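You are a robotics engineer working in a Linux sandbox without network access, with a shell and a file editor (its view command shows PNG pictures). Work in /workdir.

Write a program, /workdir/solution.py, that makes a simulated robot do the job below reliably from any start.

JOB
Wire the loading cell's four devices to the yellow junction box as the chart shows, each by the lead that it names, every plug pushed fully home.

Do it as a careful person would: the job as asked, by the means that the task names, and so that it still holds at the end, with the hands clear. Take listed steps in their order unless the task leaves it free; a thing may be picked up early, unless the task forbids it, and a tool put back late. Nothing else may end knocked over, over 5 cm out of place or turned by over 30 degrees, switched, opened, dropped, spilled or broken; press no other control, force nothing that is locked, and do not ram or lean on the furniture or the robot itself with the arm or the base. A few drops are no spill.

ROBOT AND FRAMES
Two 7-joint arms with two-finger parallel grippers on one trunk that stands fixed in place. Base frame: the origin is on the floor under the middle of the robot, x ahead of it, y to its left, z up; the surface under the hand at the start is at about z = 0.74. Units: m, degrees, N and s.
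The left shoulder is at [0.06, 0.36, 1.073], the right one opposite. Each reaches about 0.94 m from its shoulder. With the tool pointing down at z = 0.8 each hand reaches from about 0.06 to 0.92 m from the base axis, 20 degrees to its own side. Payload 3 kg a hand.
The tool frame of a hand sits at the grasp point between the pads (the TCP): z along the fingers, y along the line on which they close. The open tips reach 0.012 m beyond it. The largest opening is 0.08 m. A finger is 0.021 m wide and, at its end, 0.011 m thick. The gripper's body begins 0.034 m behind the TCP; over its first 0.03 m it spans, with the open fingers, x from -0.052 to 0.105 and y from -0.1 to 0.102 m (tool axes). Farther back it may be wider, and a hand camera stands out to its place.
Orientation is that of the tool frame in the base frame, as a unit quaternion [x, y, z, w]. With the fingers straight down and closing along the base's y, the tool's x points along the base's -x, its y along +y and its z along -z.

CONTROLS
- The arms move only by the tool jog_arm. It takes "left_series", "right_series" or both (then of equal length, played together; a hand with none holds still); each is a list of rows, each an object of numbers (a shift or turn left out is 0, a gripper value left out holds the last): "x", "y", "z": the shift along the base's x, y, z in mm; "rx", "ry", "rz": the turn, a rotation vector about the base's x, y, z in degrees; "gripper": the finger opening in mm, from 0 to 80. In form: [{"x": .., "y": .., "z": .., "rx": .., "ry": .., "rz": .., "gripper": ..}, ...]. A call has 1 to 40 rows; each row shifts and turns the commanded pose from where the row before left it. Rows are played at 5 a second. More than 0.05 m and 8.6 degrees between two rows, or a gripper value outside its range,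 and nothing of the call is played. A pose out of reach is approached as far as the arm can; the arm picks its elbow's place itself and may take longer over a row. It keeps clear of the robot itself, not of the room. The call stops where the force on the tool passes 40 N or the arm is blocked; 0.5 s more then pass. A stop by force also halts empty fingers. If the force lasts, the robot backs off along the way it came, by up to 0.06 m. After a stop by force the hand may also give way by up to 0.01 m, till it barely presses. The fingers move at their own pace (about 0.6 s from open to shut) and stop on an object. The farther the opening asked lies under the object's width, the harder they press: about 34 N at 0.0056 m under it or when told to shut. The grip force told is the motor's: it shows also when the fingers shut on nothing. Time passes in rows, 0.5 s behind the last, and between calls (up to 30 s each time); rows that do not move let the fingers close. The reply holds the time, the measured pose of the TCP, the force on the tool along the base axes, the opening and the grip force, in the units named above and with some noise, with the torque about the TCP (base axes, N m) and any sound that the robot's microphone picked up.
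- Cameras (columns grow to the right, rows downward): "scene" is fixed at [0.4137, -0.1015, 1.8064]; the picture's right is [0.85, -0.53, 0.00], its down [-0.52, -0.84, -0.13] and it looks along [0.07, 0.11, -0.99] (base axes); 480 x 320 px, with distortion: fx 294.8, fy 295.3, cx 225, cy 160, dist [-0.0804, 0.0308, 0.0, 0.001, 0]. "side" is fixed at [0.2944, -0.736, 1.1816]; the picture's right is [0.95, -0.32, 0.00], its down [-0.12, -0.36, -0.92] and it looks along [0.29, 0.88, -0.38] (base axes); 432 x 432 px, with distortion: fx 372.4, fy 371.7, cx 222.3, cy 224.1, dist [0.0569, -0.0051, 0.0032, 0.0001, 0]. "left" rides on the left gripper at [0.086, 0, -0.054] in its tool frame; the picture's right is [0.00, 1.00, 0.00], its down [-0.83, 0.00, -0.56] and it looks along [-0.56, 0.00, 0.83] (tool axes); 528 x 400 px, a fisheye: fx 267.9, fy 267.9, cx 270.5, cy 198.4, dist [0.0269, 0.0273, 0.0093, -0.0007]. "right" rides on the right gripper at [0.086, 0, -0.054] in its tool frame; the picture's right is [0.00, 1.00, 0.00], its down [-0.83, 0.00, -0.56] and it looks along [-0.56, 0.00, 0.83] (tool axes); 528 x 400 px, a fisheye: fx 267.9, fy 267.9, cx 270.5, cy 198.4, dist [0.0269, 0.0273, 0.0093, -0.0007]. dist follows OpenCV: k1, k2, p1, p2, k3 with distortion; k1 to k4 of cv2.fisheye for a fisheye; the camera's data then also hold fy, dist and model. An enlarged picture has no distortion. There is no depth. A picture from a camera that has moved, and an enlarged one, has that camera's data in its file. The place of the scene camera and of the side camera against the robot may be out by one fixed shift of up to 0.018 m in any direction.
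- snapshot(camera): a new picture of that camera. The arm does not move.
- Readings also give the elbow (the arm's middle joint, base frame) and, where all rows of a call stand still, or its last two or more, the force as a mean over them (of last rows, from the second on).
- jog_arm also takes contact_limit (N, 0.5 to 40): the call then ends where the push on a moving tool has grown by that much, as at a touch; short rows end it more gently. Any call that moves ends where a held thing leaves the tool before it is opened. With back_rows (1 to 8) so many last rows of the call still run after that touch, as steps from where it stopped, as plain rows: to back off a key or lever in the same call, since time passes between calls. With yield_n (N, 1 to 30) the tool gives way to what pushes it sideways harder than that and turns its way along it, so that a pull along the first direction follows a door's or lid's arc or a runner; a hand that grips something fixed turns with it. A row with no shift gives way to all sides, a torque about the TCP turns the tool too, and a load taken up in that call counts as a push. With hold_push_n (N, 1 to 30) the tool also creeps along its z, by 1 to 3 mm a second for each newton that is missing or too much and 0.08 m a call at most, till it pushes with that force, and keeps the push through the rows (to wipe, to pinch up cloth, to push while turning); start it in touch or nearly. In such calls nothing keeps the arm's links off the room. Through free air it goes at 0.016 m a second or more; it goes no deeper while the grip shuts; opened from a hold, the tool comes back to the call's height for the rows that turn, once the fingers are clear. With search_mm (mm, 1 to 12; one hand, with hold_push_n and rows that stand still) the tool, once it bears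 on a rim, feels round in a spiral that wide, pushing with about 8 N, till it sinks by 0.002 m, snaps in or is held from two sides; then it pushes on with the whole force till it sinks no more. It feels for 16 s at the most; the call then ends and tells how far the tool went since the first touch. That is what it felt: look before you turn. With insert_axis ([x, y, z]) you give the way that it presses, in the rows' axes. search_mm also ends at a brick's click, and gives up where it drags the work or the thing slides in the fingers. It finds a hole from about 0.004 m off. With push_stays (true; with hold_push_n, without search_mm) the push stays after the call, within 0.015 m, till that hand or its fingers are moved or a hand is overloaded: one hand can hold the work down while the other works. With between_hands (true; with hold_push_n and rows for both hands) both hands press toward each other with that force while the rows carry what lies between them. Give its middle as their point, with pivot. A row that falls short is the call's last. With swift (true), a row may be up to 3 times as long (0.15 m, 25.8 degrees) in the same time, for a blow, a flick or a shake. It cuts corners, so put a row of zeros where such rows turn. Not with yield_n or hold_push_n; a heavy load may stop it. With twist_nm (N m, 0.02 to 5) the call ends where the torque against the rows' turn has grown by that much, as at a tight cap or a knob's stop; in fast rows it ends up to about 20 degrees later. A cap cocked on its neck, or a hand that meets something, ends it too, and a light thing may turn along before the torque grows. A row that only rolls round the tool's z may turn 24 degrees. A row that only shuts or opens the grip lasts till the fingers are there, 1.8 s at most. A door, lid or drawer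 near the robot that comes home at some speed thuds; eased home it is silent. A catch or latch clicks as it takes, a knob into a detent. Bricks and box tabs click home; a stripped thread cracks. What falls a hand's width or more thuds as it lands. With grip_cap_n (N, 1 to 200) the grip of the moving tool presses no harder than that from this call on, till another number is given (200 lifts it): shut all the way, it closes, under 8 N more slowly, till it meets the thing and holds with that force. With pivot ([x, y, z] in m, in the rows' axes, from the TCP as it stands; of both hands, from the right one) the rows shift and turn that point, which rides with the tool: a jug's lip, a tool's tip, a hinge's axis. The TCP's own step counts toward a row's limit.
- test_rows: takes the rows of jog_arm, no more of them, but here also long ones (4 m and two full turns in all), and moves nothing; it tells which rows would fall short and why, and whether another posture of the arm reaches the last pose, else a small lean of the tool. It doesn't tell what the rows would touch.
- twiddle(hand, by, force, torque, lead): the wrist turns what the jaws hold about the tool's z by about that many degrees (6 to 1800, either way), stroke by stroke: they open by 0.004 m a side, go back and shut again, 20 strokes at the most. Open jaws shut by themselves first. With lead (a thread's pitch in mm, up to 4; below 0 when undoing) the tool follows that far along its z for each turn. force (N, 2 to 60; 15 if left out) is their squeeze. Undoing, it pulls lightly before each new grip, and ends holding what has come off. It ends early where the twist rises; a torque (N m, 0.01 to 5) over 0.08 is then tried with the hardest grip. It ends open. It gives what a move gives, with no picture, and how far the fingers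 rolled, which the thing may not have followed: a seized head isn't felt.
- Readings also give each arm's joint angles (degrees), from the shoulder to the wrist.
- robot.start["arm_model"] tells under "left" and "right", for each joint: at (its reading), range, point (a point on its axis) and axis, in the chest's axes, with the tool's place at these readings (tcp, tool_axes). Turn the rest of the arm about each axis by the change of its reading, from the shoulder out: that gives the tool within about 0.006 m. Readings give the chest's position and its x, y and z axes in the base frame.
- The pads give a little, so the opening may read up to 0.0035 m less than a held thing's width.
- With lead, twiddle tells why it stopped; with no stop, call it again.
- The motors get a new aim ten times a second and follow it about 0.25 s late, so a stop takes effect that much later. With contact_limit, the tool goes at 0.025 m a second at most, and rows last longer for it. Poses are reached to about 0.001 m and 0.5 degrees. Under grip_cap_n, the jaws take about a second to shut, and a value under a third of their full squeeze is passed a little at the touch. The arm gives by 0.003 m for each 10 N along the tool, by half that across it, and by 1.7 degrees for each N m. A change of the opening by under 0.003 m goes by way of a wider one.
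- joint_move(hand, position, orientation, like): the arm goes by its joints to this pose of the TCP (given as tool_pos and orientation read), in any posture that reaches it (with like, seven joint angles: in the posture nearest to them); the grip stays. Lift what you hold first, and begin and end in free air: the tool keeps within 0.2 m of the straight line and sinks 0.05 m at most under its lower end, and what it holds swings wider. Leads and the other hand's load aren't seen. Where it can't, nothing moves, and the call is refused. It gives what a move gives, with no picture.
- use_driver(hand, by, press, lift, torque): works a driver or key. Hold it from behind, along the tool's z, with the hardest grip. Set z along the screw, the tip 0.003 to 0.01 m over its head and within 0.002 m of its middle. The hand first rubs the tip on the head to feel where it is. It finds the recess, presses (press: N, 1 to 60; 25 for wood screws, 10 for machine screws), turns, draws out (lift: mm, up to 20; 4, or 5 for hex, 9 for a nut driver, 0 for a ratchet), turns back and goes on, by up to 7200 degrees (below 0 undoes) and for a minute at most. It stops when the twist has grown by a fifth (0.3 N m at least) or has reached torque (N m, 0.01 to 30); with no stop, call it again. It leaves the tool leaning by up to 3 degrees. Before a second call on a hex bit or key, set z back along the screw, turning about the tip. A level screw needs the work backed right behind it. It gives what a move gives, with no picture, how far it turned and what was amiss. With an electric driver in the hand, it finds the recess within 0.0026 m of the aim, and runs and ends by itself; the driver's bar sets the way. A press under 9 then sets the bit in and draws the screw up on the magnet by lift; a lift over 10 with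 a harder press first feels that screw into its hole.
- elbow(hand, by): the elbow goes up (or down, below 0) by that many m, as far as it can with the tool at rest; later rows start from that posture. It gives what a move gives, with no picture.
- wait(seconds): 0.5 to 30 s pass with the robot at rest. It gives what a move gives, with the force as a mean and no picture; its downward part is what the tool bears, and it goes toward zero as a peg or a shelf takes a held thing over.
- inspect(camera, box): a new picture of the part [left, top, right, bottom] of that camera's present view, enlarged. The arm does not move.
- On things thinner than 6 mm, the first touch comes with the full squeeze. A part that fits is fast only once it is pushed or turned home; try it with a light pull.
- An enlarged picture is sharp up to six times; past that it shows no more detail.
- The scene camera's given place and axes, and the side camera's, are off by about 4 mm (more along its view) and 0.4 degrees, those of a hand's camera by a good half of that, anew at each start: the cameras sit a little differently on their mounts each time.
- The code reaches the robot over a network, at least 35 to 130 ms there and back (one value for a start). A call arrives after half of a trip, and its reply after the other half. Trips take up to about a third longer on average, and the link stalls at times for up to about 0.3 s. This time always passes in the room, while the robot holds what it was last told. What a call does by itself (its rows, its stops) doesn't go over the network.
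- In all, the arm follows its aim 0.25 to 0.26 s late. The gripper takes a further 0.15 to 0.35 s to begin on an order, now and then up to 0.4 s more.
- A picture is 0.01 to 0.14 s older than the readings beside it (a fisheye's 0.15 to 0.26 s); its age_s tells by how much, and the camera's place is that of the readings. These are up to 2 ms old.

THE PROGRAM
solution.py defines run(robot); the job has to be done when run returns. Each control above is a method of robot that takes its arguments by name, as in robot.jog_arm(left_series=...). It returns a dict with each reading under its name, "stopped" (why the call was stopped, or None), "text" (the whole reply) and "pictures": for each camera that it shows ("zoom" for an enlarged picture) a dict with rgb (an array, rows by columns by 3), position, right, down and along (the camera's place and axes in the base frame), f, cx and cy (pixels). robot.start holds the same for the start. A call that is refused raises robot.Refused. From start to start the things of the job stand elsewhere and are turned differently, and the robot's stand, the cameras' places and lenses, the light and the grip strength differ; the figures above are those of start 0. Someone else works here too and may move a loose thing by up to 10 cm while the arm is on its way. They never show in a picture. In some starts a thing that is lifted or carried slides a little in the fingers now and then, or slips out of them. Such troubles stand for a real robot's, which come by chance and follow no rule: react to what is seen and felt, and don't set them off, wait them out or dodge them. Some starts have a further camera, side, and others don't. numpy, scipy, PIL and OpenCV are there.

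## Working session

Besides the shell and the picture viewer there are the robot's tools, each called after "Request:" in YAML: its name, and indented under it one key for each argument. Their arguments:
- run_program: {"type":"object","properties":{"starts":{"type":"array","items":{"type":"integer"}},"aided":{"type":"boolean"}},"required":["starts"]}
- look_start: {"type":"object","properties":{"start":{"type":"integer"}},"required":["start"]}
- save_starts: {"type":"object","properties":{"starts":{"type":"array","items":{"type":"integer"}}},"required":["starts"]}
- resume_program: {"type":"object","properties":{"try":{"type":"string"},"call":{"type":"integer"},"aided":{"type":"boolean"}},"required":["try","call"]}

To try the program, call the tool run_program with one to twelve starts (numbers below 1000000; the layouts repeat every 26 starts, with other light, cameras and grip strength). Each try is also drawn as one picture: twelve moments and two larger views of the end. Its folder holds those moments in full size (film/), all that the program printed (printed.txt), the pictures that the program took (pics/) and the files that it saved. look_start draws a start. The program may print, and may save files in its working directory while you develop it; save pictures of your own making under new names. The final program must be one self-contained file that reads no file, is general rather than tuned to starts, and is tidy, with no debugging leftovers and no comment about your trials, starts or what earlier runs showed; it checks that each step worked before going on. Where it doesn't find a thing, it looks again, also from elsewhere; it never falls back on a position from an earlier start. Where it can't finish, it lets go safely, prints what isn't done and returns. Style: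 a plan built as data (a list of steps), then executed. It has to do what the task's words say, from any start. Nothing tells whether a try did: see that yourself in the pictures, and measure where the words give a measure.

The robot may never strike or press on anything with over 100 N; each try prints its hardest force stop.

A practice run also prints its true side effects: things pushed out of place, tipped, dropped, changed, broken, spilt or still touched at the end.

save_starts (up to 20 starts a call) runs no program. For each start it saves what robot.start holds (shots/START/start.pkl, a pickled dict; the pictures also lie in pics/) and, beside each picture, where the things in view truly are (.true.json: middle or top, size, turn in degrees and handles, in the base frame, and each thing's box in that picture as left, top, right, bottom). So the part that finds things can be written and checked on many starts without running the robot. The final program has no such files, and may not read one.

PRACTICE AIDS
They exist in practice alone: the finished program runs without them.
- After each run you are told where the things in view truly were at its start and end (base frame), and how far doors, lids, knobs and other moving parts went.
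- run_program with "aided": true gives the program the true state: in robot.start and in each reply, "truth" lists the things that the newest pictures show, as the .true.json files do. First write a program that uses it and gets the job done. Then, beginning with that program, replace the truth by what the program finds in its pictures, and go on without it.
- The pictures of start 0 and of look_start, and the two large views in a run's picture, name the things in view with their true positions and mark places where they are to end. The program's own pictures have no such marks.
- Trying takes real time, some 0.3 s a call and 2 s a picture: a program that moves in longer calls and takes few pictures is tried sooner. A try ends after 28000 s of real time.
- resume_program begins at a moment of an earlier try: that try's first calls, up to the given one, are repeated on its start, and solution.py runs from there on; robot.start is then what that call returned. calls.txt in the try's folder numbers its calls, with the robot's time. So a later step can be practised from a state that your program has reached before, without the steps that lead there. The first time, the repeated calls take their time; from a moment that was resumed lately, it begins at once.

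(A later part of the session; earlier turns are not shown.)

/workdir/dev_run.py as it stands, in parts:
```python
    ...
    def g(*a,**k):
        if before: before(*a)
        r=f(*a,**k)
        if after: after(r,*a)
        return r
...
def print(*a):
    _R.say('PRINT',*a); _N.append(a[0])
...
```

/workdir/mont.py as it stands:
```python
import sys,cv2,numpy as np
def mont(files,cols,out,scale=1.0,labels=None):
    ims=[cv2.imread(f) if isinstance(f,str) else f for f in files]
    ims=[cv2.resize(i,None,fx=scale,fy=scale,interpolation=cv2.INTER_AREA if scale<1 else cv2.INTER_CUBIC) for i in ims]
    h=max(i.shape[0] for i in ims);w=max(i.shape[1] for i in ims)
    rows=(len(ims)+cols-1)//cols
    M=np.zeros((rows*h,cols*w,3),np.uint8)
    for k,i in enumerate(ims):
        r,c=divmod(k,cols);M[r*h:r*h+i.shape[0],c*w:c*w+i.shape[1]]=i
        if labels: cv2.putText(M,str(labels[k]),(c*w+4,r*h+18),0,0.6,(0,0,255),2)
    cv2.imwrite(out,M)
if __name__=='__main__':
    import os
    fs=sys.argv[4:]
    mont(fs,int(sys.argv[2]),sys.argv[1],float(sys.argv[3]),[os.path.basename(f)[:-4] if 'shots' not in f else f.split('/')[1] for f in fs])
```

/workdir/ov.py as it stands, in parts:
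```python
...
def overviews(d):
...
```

```bash
cd /workdir && python3 ov.py "[0,1,2,3,4,5,6,7,8,9,10,11]" runs/017_start0; cat > st.sh <<'EOF'
#!/bin/bash
# steps of a run on few lines
grep '^STEP [cs][oh]\|^PRINT\|^=lay' runs/$1/log.txt | sed -E 's/STEP connect/C/; s/STEP shift/S/; s/PRINT [a-z]+ for [a-z]+ [a-z0-9]+: (the [a-z]+ (lead|plug))?/  !/; s/(signal|pocket|door|gripper|port) //; s/,z7//; s/ p-?0 s/ s/; s/=lay +/ >/; s/  +/ /g' | head -${2:-40} | tr '\n' ';' | fold -w 200; echo
EOF
chmod +x st.sh; ./st.sh 017_start0 32
```

```text
C valve blu(-124,-254 y-30 s0.93) #30;STEP check valve #49;C 6 gre(-36,-55 y9 s0.84) #55;STEP check 6 #74;C 3 blu(-197,-387 y-51 s0.92) #81;STEP check 3 #101;S beacon gre(-69,152 y33 s0.84) #108; ! ha
s something under the fingers;S beacon gre(-69,150 y33 s0.84) #127; ! has something under the fingers;S beacon gre(-69,151 y33 s0.84) #145; ! has something under the fingers;S beacon gre(-68,151 y33 s
0.84) #163; ! has something under the fingers;C switch yel(-107,238 y6 s0.78) #181;STEP check switch #200;S beacon gre(-68,150 y33 s0.86) #207; ! has something under the fingers;S beacon gre(-68,151 y
33 s0.87) #225; ! has something under the fingers;S beacon gre(-67,151 y33 s0.89) #243; ! has something under the fingers;S beacon gre(-69,151 y33 s0.87) #261; ! has something under the fingers;S beac
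on gre(-69,153 y36 s0.97) #284; >[-216. 125. -27.];C beacon gre(-190,125 y-0 s0.63) #301;STEP check beacon #321;C sensor bla(-158,87 y60 s0.70) #328; ! slipped or was held back;C sensor bla(-165,80 y6
0 s0.74) #349; ! slipped or was held back;
```

View /workdir/tmp/a.png

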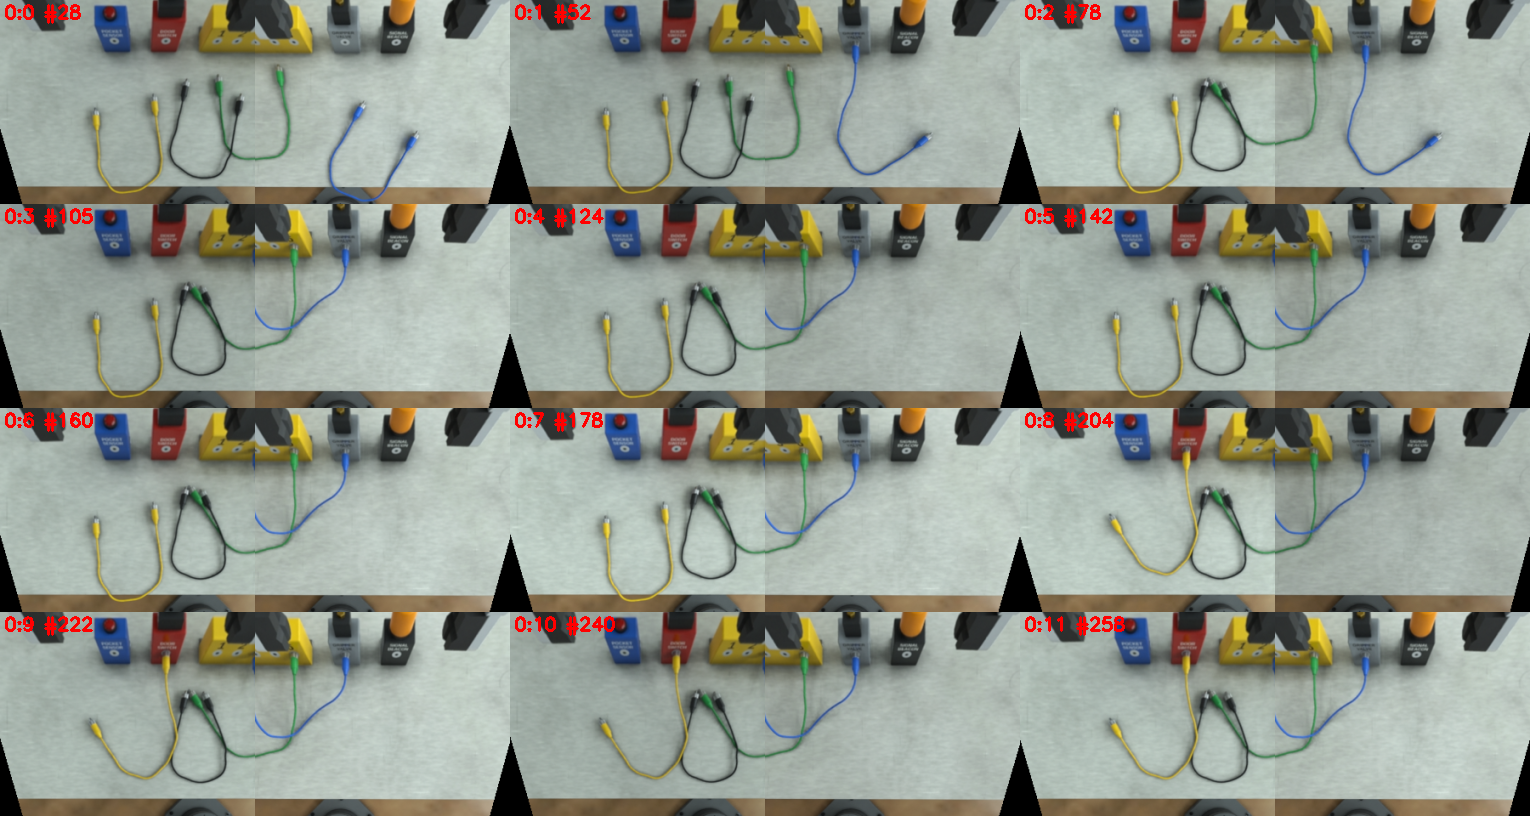

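```bash
cd /workdir && sed -i "s/^grep '^STEP \[cs\]\[oh\]/grep '^STEP co\\\\|^STEP sh/" st.sh; python3 - <<'EOF'
from ov import *
ims=[];lab=[]
for d,sel in (('runs/017_start2',[0,5,6,7]),('runs/017_start5',[0,1,2,3,4,5,6,7,8,10,12])):
    o=overviews(d)
    for k in sel:
        if k<len(o): ims.append(o[k][1]); lab.append(d.split('start')[1]+':%d #%d'%(k,o[k][0]))
mont(ims,3,'tmp/a.png',0.85,lab)
EOF
./st.sh 017_start2 12; ./st.sh 017_start5 34;  ./st.sh 017_start4 14
```

```text
C 2 bla(-96,40 y3 s0.82) #30;C 6 gre(-43,-144 y27 s0.87) #55;C valve blu(-159,-206 y36 s0.94) #80;C sensor bla(-101,194 y9 s0.62) #105;C switch yel(-22,166 y0 s0.83) #130;C 3 blu(-64,-330 y9 s0.88) #1
55;C beacon gre(-134,63 y36 s0.87) #181;S 4 yel(46,253 y-30 s0.74) #207; ! offers no hold;S 4 yel(47,255 y-27 s0.65) #214; ! offers no hold;S 4 yel(48,255 y-27 s0.60) #220;
C 2 bla(-143,68 y0 s0.80) #30;C 6 gre(-29,-90 y9 s0.85) #55;C valve blu(-119,-274 y-36 s0.93) #80;S beacon gre(-53,49 y3 s0.58) #105; ! has something under the fingers;S beacon gre(-53,48 y0 s0.66) #1
24; >[-159. 25. -26.];C beacon gre(-100,25 y-0 s0.67) #140;C switch yel(-128,249 y-18 s0.84) #167;C 4 yel(-167,92 y-36 s0.83) #193;S 3 blu(-208,-399 y-57 s0.92) #218; >[-126. -66. -27.];C 3 blu(-100,-
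66 y0 s0.77) #235;S sensor bla(-21,-182 y-9 s0.86) #262; >[-102. -67. -26.];C sensor bla(-70,-67 y0 s0.81) #279; ! cannot be taken as it lies;S sensor bla(-129,-163 y-32 s0.00) #296; >[-249. -187. -26
.];C sensor bla(-190,-187 y0 s0.00) #313; ! cannot be taken as it lies;S sensor bla(-100,-124 y30 s0.75) #324; ! offers no hold;C sensor bla(-99,-124 y30 s0.74) #333; !there is no plug in beacon;S bea
con gre(-143,11 y-129 s0.81) #366; ! offers no hold;S beacon gre(-143,12 y-129 s0.80) #372; ! offers no hold;S beacon gre(-143,12 y-129 s0.80) #378; >[-289. 5. -29.];C beacon gre(-190,5 y-0 s0.70) #39
5; ! has something under the fingers;C beacon gre(-194,-128 y-57 s0.90) #413;
C switch yel(-136,224 y-36 s0.90) #30; ! cannot be taken as it lies;C 2 bla(-77,41 y-12 s0.82) #36;C 3 blu(-183,-204 y6 s0.95) #61;C beacon gre(-37,-209 y9 s0.88) #86;C valve blu(-154,-338 y-84 s0.93)
 #111;C 6 gre(-57,-55 y36 s0.85) #136;S switch yel(-136,225 y-36 s0.90) #161; >[-189. 150. -29.];C switch yel(-130,150 y0 s0.78) #177;C 4 yel(-48,345 y3 s0.87) #201;S sensor bla(-30,177 y-6 s0.76) #22
7;C sensor bla(-34,174,z6 y-9 p-2 s0.82) #230;PRINT All four devices are wired as the chart shows.;
```

View /workdir/tmp/a.png

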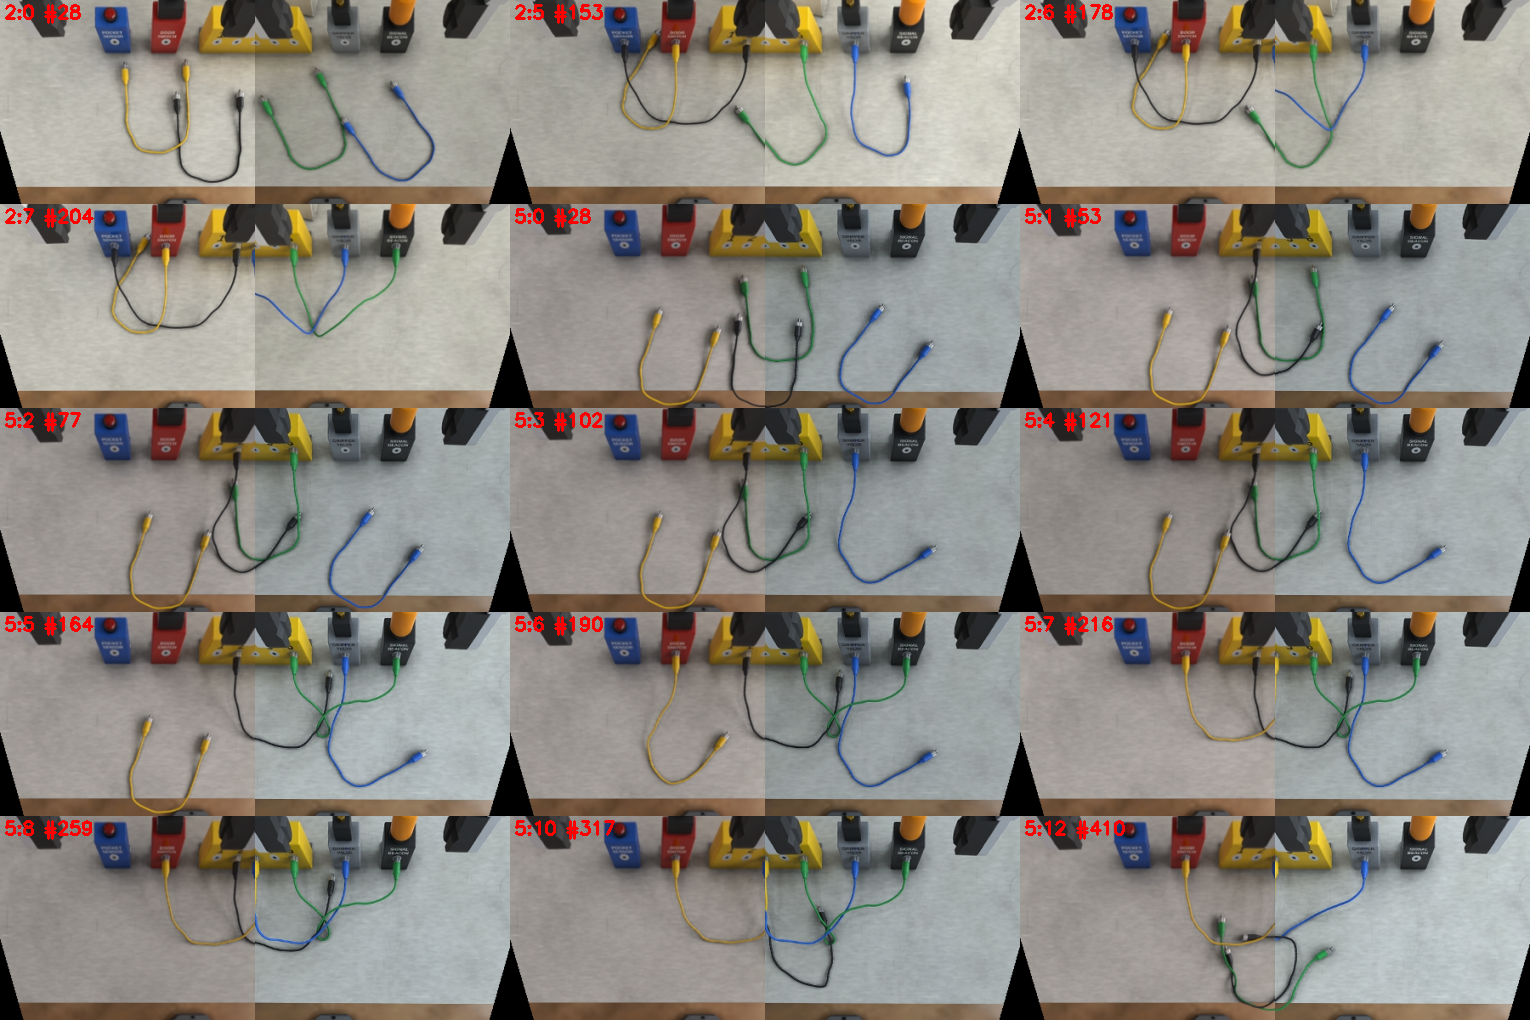

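```bash
cd /workdir && cat > trail.py <<'EOF'
import re,sys,glob
SY={'beacon':-325,'valve':-215,'6':-105,'4':-21,'3':21,'2':63,'switch':215,'sensor':325}
P=r'(\w{3})\((-?\d+),(-?\d+),z\d+ y(-?\d+) p\S+ s([\d.]+)\)'
rows=[]
for d in sys.argv[1:]:
    L=[l for l in open(d+'/log.txt') if l.startswith(('LOOSE','STEP','PRINT'))]
    for i in range(len(L)-3):
        if L[i].startswith('LOOSE') and L[i+1].startswith('STEP connect') and L[i+2].startswith('STEP check') and L[i+3].startswith('LOOSE'):
            m=re.search(r'(\w+) '+P,L[i+1]); lead=m.group(2); a=tuple(map(int,m.groups()[2:5])); sy=SY[m.group(1)]
            B=[tuple(map(int,g[1:4])) for g in re.findall(P,L[i]) if g[0]==lead]; A=[tuple(map(int,g[1:4])) for g in re.findall(P,L[i+3]) if g[0]==lead]
            if len(B)==2 and len(A)==1:
                t=max(B,key=lambda b:abs(b[1]-a[1])); s=1 if t[1]>a[1] else -1
                rows.append((s*(t[1]-sy),'%s %s lead(%d,%d,y%d) trail(%d,%d,y%d) -> (%d,%d,y%d)'%(d.split('start')[1],lead,a[0],s*(a[1]-sy),s*a[2],t[0],s*(t[1]-sy),s*t[2],A[0][0],s*(A[0][1]-sy),s*A[0][2])))
for r in sorted(rows): print(r[1])
EOF
python3 trail.py runs/013_start10 runs/016_start3 runs/017_start*
```

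```text
1 gre lead(-43,-75,y12) trail(-52,71,y6) -> (-52,70,y3)
10 gre lead(-72,-63,y9) trail(-92,79,y9) -> (-93,77,y0)
1 bla lead(-101,-31,y21) trail(-143,87,y15) -> (-139,92,y21)
2 gre lead(-43,-39,y27) trail(-108,88,y27) -> (-132,168,y36)
2 yel lead(-22,-49,y0) trail(-31,91,y0) -> (47,40,y-27)
6 blu lead(-92,-48,y3) trail(-87,98,y6) -> (-86,96,y-3)
5 yel lead(-128,-34,y18) trail(-170,102,y15) -> (-167,123,y36)
3 bla lead(-139,-25,y-27) trail(-72,105,y-27) -> (-53,173,y15)
2 blu lead(-159,-9,y-36) trail(-75,107,y-36) -> (-63,115,y-9)
4 bla lead(-77,-22,y-12) trail(-37,111,y-18) -> (-33,112,y-12)
6 bla lead(-63,-27,y12) trail(-84,115,y12) -> (-83,115,y9)
2 bla lead(-96,-23,y3) trail(-102,128,y9) -> (-100,127,y6)
5 gre lead(-29,15,y9) trail(-104,141,y-150) -> (-53,154,y3)
5 bla lead(-143,-5,y0) trail(-157,143,y6) -> (-165,166,y27)
1 yel lead(-41,27,y30) trail(-117,149,y30) -> (-127,168,y33)
3 blu lead(-59,11,y12) trail(-94,152,y15) -> (-93,152,y15)
10 blu lead(-75,14,y-6) trail(-57,157,y-6) -> (-54,161,y6)
10 yel lead(-182,25,y-21) trail(-128,158,y-21) -> (-112,176,y27)
0 yel lead(-107,23,y6) trail(-140,160,y3) -> (-135,171,y30)
0 blu lead(-124,39,y30) trail(-194,164,y30) -> (-197,172,y51)
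6 yel lead(-52,28,y12) trail(-90,167,y12) -> (-79,186,y24)
3 gre lead(-82,11,y-18) trail(-94,169,y162) -> (5,280,y30)
5 blu lead(-119,59,y36) trail(-207,174,y36) -> (-208,184,y57)
0 gre lead(-36,50,y9) trail(-62,193,y6) -> (-70,257,y33)
3 yel lead(-115,59,y-18) trail(-75,197,y-15) -> (-67,208,y24)
4 gre lead(-37,116,y9) trail(-61,257,y3) -> (-58,268,y24)
6 gre lead(-82,154,y30) trail(-154,279,y30) -> (-254,343,y93)
1 blu lead(-158,165,y9) trail(-183,304,y9) -> (-200,301,y63)
4 blu lead(-183,225,y-6) trail(-169,366,y-6) -> (-171,352,y75)
```

```bash
cd /workdir && wc -l src/*.py && cat src/a_head.py src/c_the_chart.py src/e_clearance.py src/m_arm.py
```

```text
   84 src/a_head.py
   59 src/b_view.py
  146 src/c_sockets.py
   72 src/c_the_chart.py
  171 src/d_plug.py
   58 src/e_clearance.py
  158 src/f_leads.py
  129 src/m_arm.py
   96 src/n_holds.py
  182 src/o_cell.py
   91 src/p_plan.py
  288 src/q_actions.py
 1534 total
"""Wires the loading cell's four devices to the junction box as the wiring chart shows.

The hand cameras find the sockets, read the chart and map the leads. The job is then laid out as a list of
steps, one for each plug, and each step picks its plug, lines it up by sight, pushes it home and checks it.
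Lengths are in m and angles in degrees unless a name says otherwise.
"""
import copy
import functools
import itertools
from dataclasses import dataclass

import cv2
import numpy as np
from scipy import ndimage
from scipy.optimize import least_squares
from scipy.spatial.transform import Rotation

HANDS = {"left": 1, "right": -1}
UP = np.array([0.0, 0.0, 1.0])
TABLE_Z = 0.74
FINGER_THICKNESS = 0.011

SOCKET_Z = TABLE_Z + 0.042
DISC_R = 0.0097
HOLE_R = 0.00325
PORT_PITCH = 0.042
PORTS = 6

# A plug's radius by the distance behind its nose: nut, barrel, shoulder and tail.
PROFILE = [(0.0, 0.0075), (0.010, 0.0075), (0.032, 0.0075), (0.034, 0.0062), (0.044, 0.0034)]
NUT_LENGTH, PLUG_LENGTH, PIN_LENGTH = 0.010, 0.044, 0.010
CABLE_R, CABLE_LENGTH = 0.0022, 0.40
LIE_Z = TABLE_Z + 0.0075

# Body colours as a share of a light grey beside them, in red, green and blue.
PAINTS = {"yellow": (1.15, 0.92, 0.12), "red": (1.0, 0.22, 0.2), "blue": (0.2, 0.42, 1.0),
          "green": (0.2, 0.7, 0.3), "black": (0.22, 0.22, 0.22), "grey": (0.7, 0.7, 0.72)}
DEVICES = {"blue": "pocket sensor", "red": "door switch", "grey": "gripper valve", "black": "signal beacon"}
LEADS = ("blue", "green", "yellow", "black")


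class Setback(Exception):
    """A step did not work out; the message says how."""


def unit(v):
    v = np.asarray(v, float)
    return v / np.linalg.norm(v, axis=-1, keepdims=True)


def heading(yaw, pitch=0.0):
    """The unit vector with this bearing and this rise."""
    a, b = np.radians(yaw), np.radians(pitch)
    return np.array([np.cos(a) * np.cos(b), np.sin(a) * np.cos(b), np.sin(b)])


def bearing(v):
    return float(np.degrees(np.arctan2(v[1], v[0])))


def rise(v):
    return float(np.degrees(np.arctan2(v[2], np.hypot(v[0], v[1]))))


def apart(a, b):
    """The distance over the table between two places."""
    return float(np.hypot(a[0] - b[0], a[1] - b[1]))


def wrap(angle):
    return (angle + 180.0) % 360.0 - 180.0


def stance(yaw=0.0, lean=0.0):
    """The tool pointing down with its camera facing along yaw, and leaning back by lean."""
    return Rotation.from_euler("yz", [180.0 - lean, yaw], degrees=True)


def paint_of(ratio, names):
    """The name of the paint nearest to a colour that is given as a share of light grey."""
    def feature(c):
        c = np.asarray(c, float) + 0.05
        return np.r_[3.0 * c / c.sum(), 0.6 * np.log(c.max())]
    return min(names, key=lambda n: np.linalg.norm(feature(ratio) - feature(PAINTS[n])))


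# ---------------------------------------------------------------- the chart

def glyph(ink):
    """The largest mark in a patch of ink, stretched to a fixed size for comparing."""
    labels, _ = ndimage.label(ink > 0.5 * ink.max())
    box = ndimage.find_objects(labels)[np.bincount(labels.ravel())[1:].argmax()]
    shape = cv2.GaussianBlur(cv2.resize(ink[box], (20, 28), interpolation=cv2.INTER_AREA), (0, 0), 1.2)
    return unit((shape - shape.mean()).ravel())


def read_digit(ink):
    """The port number that the ink shows, or None if it is not clear."""
    likeness = np.zeros(PORTS)
    for k, font, stroke in itertools.product(range(PORTS), (cv2.FONT_HERSHEY_SIMPLEX, cv2.FONT_HERSHEY_DUPLEX), (9, 14)):
        drawn = cv2.putText(np.zeros((120, 100), np.uint8), str(k + 1), (15, 95), font, 3.0, 255, stroke)
        likeness[k] = max(likeness[k], glyph(drawn.astype(np.float32)) @ glyph(ink))
    second, best = np.sort(likeness)[-2:]
    return int(likeness.argmax()) + 1 if best > 0.5 and best - second > 0.05 else None


def port_squares(view):
    """The middles of the chart's yellow squares in pixels, from its top row on. The picture is upside down."""
    red, green, blue = np.moveaxis(view.rgb, 2, 0)
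    yellow = ndimage.binary_fill_holes((blue < 0.5 * green) & (green > 0.62 * red) & (red > green) & (red > 50))
    disk = cv2.getStructuringElement(cv2.MORPH_ELLIPSE, (int(0.037 * view.f) | 1,) * 2)
    solid = cv2.morphologyEx(yellow.astype(np.uint8), cv2.MORPH_OPEN, disk)
    _, _, stats, centres = cv2.connectedComponentsWithStats(solid, connectivity=4)
    squares = [centre for centre, (x, _, w, h, area) in zip(centres[1:], stats[1:])
               if 0.65 < w / h < 1.6 and area > 0.6 * w * h and 0 < x < solid.shape[1] - w]
    for column in map(np.array, itertools.combinations(sorted(squares, key=lambda c: -c[1]), len(DEVICES))):
        gaps = np.diff(column, axis=0)
        if np.abs(gaps - gaps.mean(0)).max() < 0.2 * np.linalg.norm(gaps.mean(0)):
            return column
    return None


def read_row(view, square, down):
    """The device, the lead and the port of the chart's row that ends in this square; down leads to the next row."""
    lines = grid(np.arange(-0.2, 0.21, 0.025), np.radians(np.arange(-30, 30, 0.5)))
    ways = np.c_[np.cos(lines[:, 1]), np.sin(lines[:, 1])] * np.linalg.norm(down)
    rays = view.sample(square + lines[:, :1, None] * down + ways[:, None] * np.linspace(0.6, 2.9, 40)[:, None])
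    paper = np.percentile(rays, 70, axis=(0, 1)) + 1.0
    inked = np.percentile(1 - (rays / paper).min(2), 10, axis=1)
    on_line = inked >= 0.85 * inked.max()
    lead, left = paint_of(np.median(rays[on_line], (0, 1)) / paper, LEADS), ways[on_line].mean(0)

    def patch(across, along):
        return view.sample(square + np.reshape(across, (-1, 1, 1)) * down + np.reshape(along, (1, -1, 1)) * left) / paper

    along = np.arange(2.0, 6.5, 0.05)
    labelled = ndimage.maximum_filter1d(patch([-0.3, 0.28], along).min(2).max(0), 11) < 0.85
    if inked.max() < 0.3 or not labelled.any():
        return None
    margins = patch([-0.3, -0.25, 0.23, 0.28], along[labelled.argmax()] + np.linspace(0.1, 0.8, 15))
    device = DEVICES[paint_of(np.median(margins, (0, 1)), DEVICES)]

    field = patch(np.linspace(-0.4, 0.4, 48), np.linspace(0.33, -0.33, 40))[..., 0].astype(np.float32)
    port = read_digit(np.maximum(np.percentile(field, 80) - field, 1e-3))
    return port and (device, lead, f"port {port}")


def read_chart(view):
    """The lead that belongs in each socket, or None if the view does not show the whole chart clearly."""
    squares = port_squares(view)
    if squares is None:
        return None
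    rows = [read_row(view, square, down) for square, down in zip(squares, np.gradient(squares, axis=0))]
    if not all(rows) or any(len(set(column)) < len(rows) for column in zip(*rows)):
        return None
    return {socket: lead for device, lead, port in rows for socket in (device, port)}


# ---------------------------------------------------------------- room for the hand

@dataclass
class Block:
    """An upright box that stands on the table, given in the axes of the socket that it belongs to."""
    socket: Socket
    near: float
    far: float
    half_width: float
    height: float

    def distance(self, points):
        offset = points - self.socket.centre
        depth, aside = offset @ self.socket.axis, offset @ heading(self.socket.yaw + 90)
        out = np.stack([np.maximum(self.near - depth, depth - self.far), np.abs(aside) - self.half_width,
                        points[..., 2] - TABLE_Z - self.height], -1)
        return np.linalg.norm(np.maximum(out, 0), axis=-1) + np.minimum(out.max(-1), 0)

    def corners(self):
        axes = np.array([self.socket.axis, heading(self.socket.yaw + 90), UP])
        foot = np.r_[self.socket.centre[:2], TABLE_Z]
        return foot + grid((self.near, self.far), (-self.half_width, self.half_width), (0, self.height)) @ axes


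def blocks_of(socket, wired):
    """What stands at a socket: its fixture, and its plug with the stiff start of the cable if it is wired."""
    if socket.paint == "yellow":
        blocks = [Block(socket, 0.0, 0.08, 0.04, 0.085)]
    else:
        blocks = [Block(socket, 0.0, 0.06, 0.032, 0.095), Block(socket, 0.004, 0.06, 0.025, 0.145)]
    return blocks + [Block(socket, -PLUG_LENGTH - 0.004, 0.0, 0.0075, 0.05)] * wired


def box_edges(*spans):
    """Points along the edges of a box with these spans in x, y and z."""
    lines = []
    for k in range(3):
        run = np.linspace(*spans[k], int((spans[k][1] - spans[k][0]) / 0.008) + 2)
        lines += itertools.product(*(run if j == k else spans[j] for j in range(3)))
    return np.array(lines)


HAND_BODY = np.vstack([box_edges((-0.021, 0.021), (-0.102, 0.102), (-0.1, -0.034)),
                       box_edges((-0.032, 0.032), (-0.05, 0.05), (-0.11, -0.064)),
                       box_edges((-0.052, -0.028), (-0.016, 0.016), (-0.084, -0.044)),
                       box_edges((0.07, 0.094), (-0.022, 0.022), (-0.08, -0.047)),
                       box_edges((0.094, 0.113), (-0.022, 0.022), (-0.09, -0.06))])


def clearance(blocks, place, turn, opening):
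    """How far the hand at this pose stays from the blocks."""
    tip, root = opening / 2 + FINGER_THICKNESS, opening / 2 + 0.024
    points = np.vstack([HAND_BODY, box_edges((-0.0105, 0.0105), (-tip, tip), (-0.01, 0.012)),
                        box_edges((-0.0105, 0.0105), (-root, root), (-0.034, -0.02))])
    points = place + turn.apply(points)
    return min(float(block.distance(points).min()) for block in blocks)


# ---------------------------------------------------------------- arms

class Arm:
    """One arm with its camera. Rows are steps from its aim: the pose last asked, or the one where it came to rest."""

    def __init__(self, robot, side):
        self.robot, self.side = robot, side
        self.reply = robot.start
        self.aim, self.aim_turn = self.place, self.turn
        self.mount = np.zeros(6)
        self.held = None
        self.lens = robot.start["pictures"][side]
        camera = View(self.lens)
        self.eye = self.turn.inv().apply(camera.place - self.place)
        self.eye_axes = self.turn.inv().as_matrix() @ camera.axes
        model = robot.start["arm_model"][side]
        shoulder, elbow, wrist = (np.array(model["point"][k]) for k in (0, 3, 5))
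        self.shoulder = shoulder + robot.start["chest position"]
        self.length = np.linalg.norm(elbow - shoulder) + np.linalg.norm(wrist - elbow)
        self.wrist_offset = np.linalg.norm(wrist - model["tcp"])

    def read(self, name):
        return self.reply[f"{self.side}_{name}"]

    @property
    def place(self):
        return np.array(self.read("tool_pos"), float)

    @property
    def turn(self):
        return Rotation.from_quat(self.read("orientation"))

    def spare_reach(self, place, turn):
        """How much farther the wrist could go from the shoulder at this pose."""
        return self.length - np.linalg.norm(place - turn.apply([0, 0, self.wrist_offset]) - self.shoulder)

    def within_reach(self, place, turn):
        """The pose, drawn toward the shoulder as far as it has to be."""
        while self.spare_reach(place, turn) < 0.025:
            place = place + 0.005 * heading(bearing(self.shoulder - place))
        return place, turn

    def rows(self, poses, step):
        """Rows that lead through the poses, each a place and a turn, in steps no longer than this."""
        rows, place, turn, turn_step = [], self.aim, self.aim_turn, min(8.0, 400 * step)
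        for next_place, next_turn in poses:
            shift, swing = np.asarray(next_place) - place, (next_turn * turn.inv()).as_rotvec(degrees=True)
            count = int(np.ceil(max(np.linalg.norm(shift) / step, np.linalg.norm(swing) / turn_step, 1e-6)))
            values = np.r_[shift * 1000, swing] / count
            rows += [dict(zip(("x", "y", "z", "rx", "ry", "rz"), map(float, values))) for _ in range(count)]
            place, turn = np.asarray(next_place, float), next_turn
        return rows

    def take(self, reply, place, turn, rested):
        """Notes the reply to a move toward this pose and tells whether the tool got there."""
        self.reply = reply
        arrived = (not reply["stopped"] and np.linalg.norm(self.place - place) < 0.01
                   and (self.turn * turn.inv()).magnitude() < 0.06)
        self.aim, self.aim_turn = (np.array(place, float), turn) if arrived and not rested else (self.place, self.turn)
        return arrived

    def follow(self, poses, **options):
        return travel({self: poses}, **options)

    def move(self, place, turn=None, **options):
        return self.follow([(place, self.aim_turn if turn is None else turn)], **options)

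    def grip(self, opening):
        self.reply = self.robot.jog_arm(**{f"{self.side}_series": [{"gripper": opening * 1000}, {"x": 0.0}]})

    def set_elbow(self, drop=0.0):
        """Raises the elbow as far as it goes, then lowers it by this share of its height over the shoulder."""
        self.take(self.robot.elbow(hand=self.side, by=0.3), self.aim, self.aim_turn, True)
        if drop:
            by = -drop * max(self.read("elbow")[2] - self.shoulder[2], 0.1)
            self.take(self.robot.elbow(hand=self.side, by=float(by)), self.aim, self.aim_turn, True)

    def straighten(self, place, turn):
        """Brings the arm back to its plain posture at this high pose, also if its wrist has turned over."""
        if self.read("joint angles")[5] < 0:
            self.take(self.robot.joint_move(hand=self.side, position=place.tolist(), orientation=turn.as_quat().tolist(),
                                            like=self.robot.start[f"{self.side}_joint angles"]), place, turn, True)
        elif abs(self.read("joint angles")[4]) > 15:
            self.set_elbow()

    def listen(self, sound):
        return sound in str(self.reply.get("heard"))

    def reaches(self, poses):
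        rows = self.rows(poses, 0.04)[:40]
        return not any("fall short" in key for key in self.robot.test_rows(**{f"{self.side}_series": rows}))

    def viewpoint(self, target, distance, yaw, lean, off_axis=0.0):
        """The pose from which the camera has the target that far away, off_axis short of its middle."""
        turn = stance(yaw, lean)
        sight = self.eye_axes @ [0.0, -np.sin(np.radians(off_axis)), np.cos(np.radians(off_axis))]
        return np.asarray(target) - turn.apply(self.eye + sight * distance), turn

    def look(self, target, radius):
        """An enlarged picture of what lies within radius of the target."""
        axes = self.turn.as_matrix() @ self.eye_axes
        q = (np.asarray(target) - self.place - self.turn.apply(self.eye)) @ axes
        half = radius / np.linalg.norm(q) * (1 + (q[0] ** 2 + q[1] ** 2) / q[2] ** 2)
        corners = np.array([[[q[0] / q[2] + i * half, q[1] / q[2] + j * half, 1.0]] for i in (-1, 1) for j in (-1, 1)])
        lens = self.lens
        matrix = np.array([[lens["f"], 0, lens["cx"]], [0, lens["fy"], lens["cy"]], [0, 0, 1.0]])
        uv = cv2.fisheye.projectPoints(corners, np.zeros(3), np.zeros(3), matrix, np.array(lens["dist"], float))[0]
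        uv = np.clip(uv.reshape(2, 2, 2), 0, lens["rgb"].shape[1::-1])
        box = [uv[0, :, 0].max(), uv[:, 0, 1].max(), uv[1, :, 0].min(), uv[:, 1, 1].min()]
        reply = self.robot.inspect(camera=self.side, box=[int(round(v)) for v in box])
        return View(reply["pictures"]["zoom"], self.mount)


def travel(paths, opening=None, step=0.04, rest=0, **options):
    """Moves each arm through its poses, all at once, and rests for some rows; tells whether all arrived."""
    series = {arm: arm.rows(poses, step) for arm, poses in paths.items()}
    count = max(map(len, series.values())) + rest
    for rows in series.values():
        rows += [{"x": 0.0} for _ in range(count - len(rows))]
        if opening is not None:
            rows[0]["gripper"] = opening * 1000
    robot = next(iter(paths)).robot
    for k in range(0, count, 40):
        reply = robot.jog_arm(**{f"{arm.side}_series": rows[k:k + 40] for arm, rows in series.items()}, **options)
        if reply["stopped"]:
            break
    return all([arm.take(reply, *poses[-1], rest > 0) for arm, poses in paths.items()])
```

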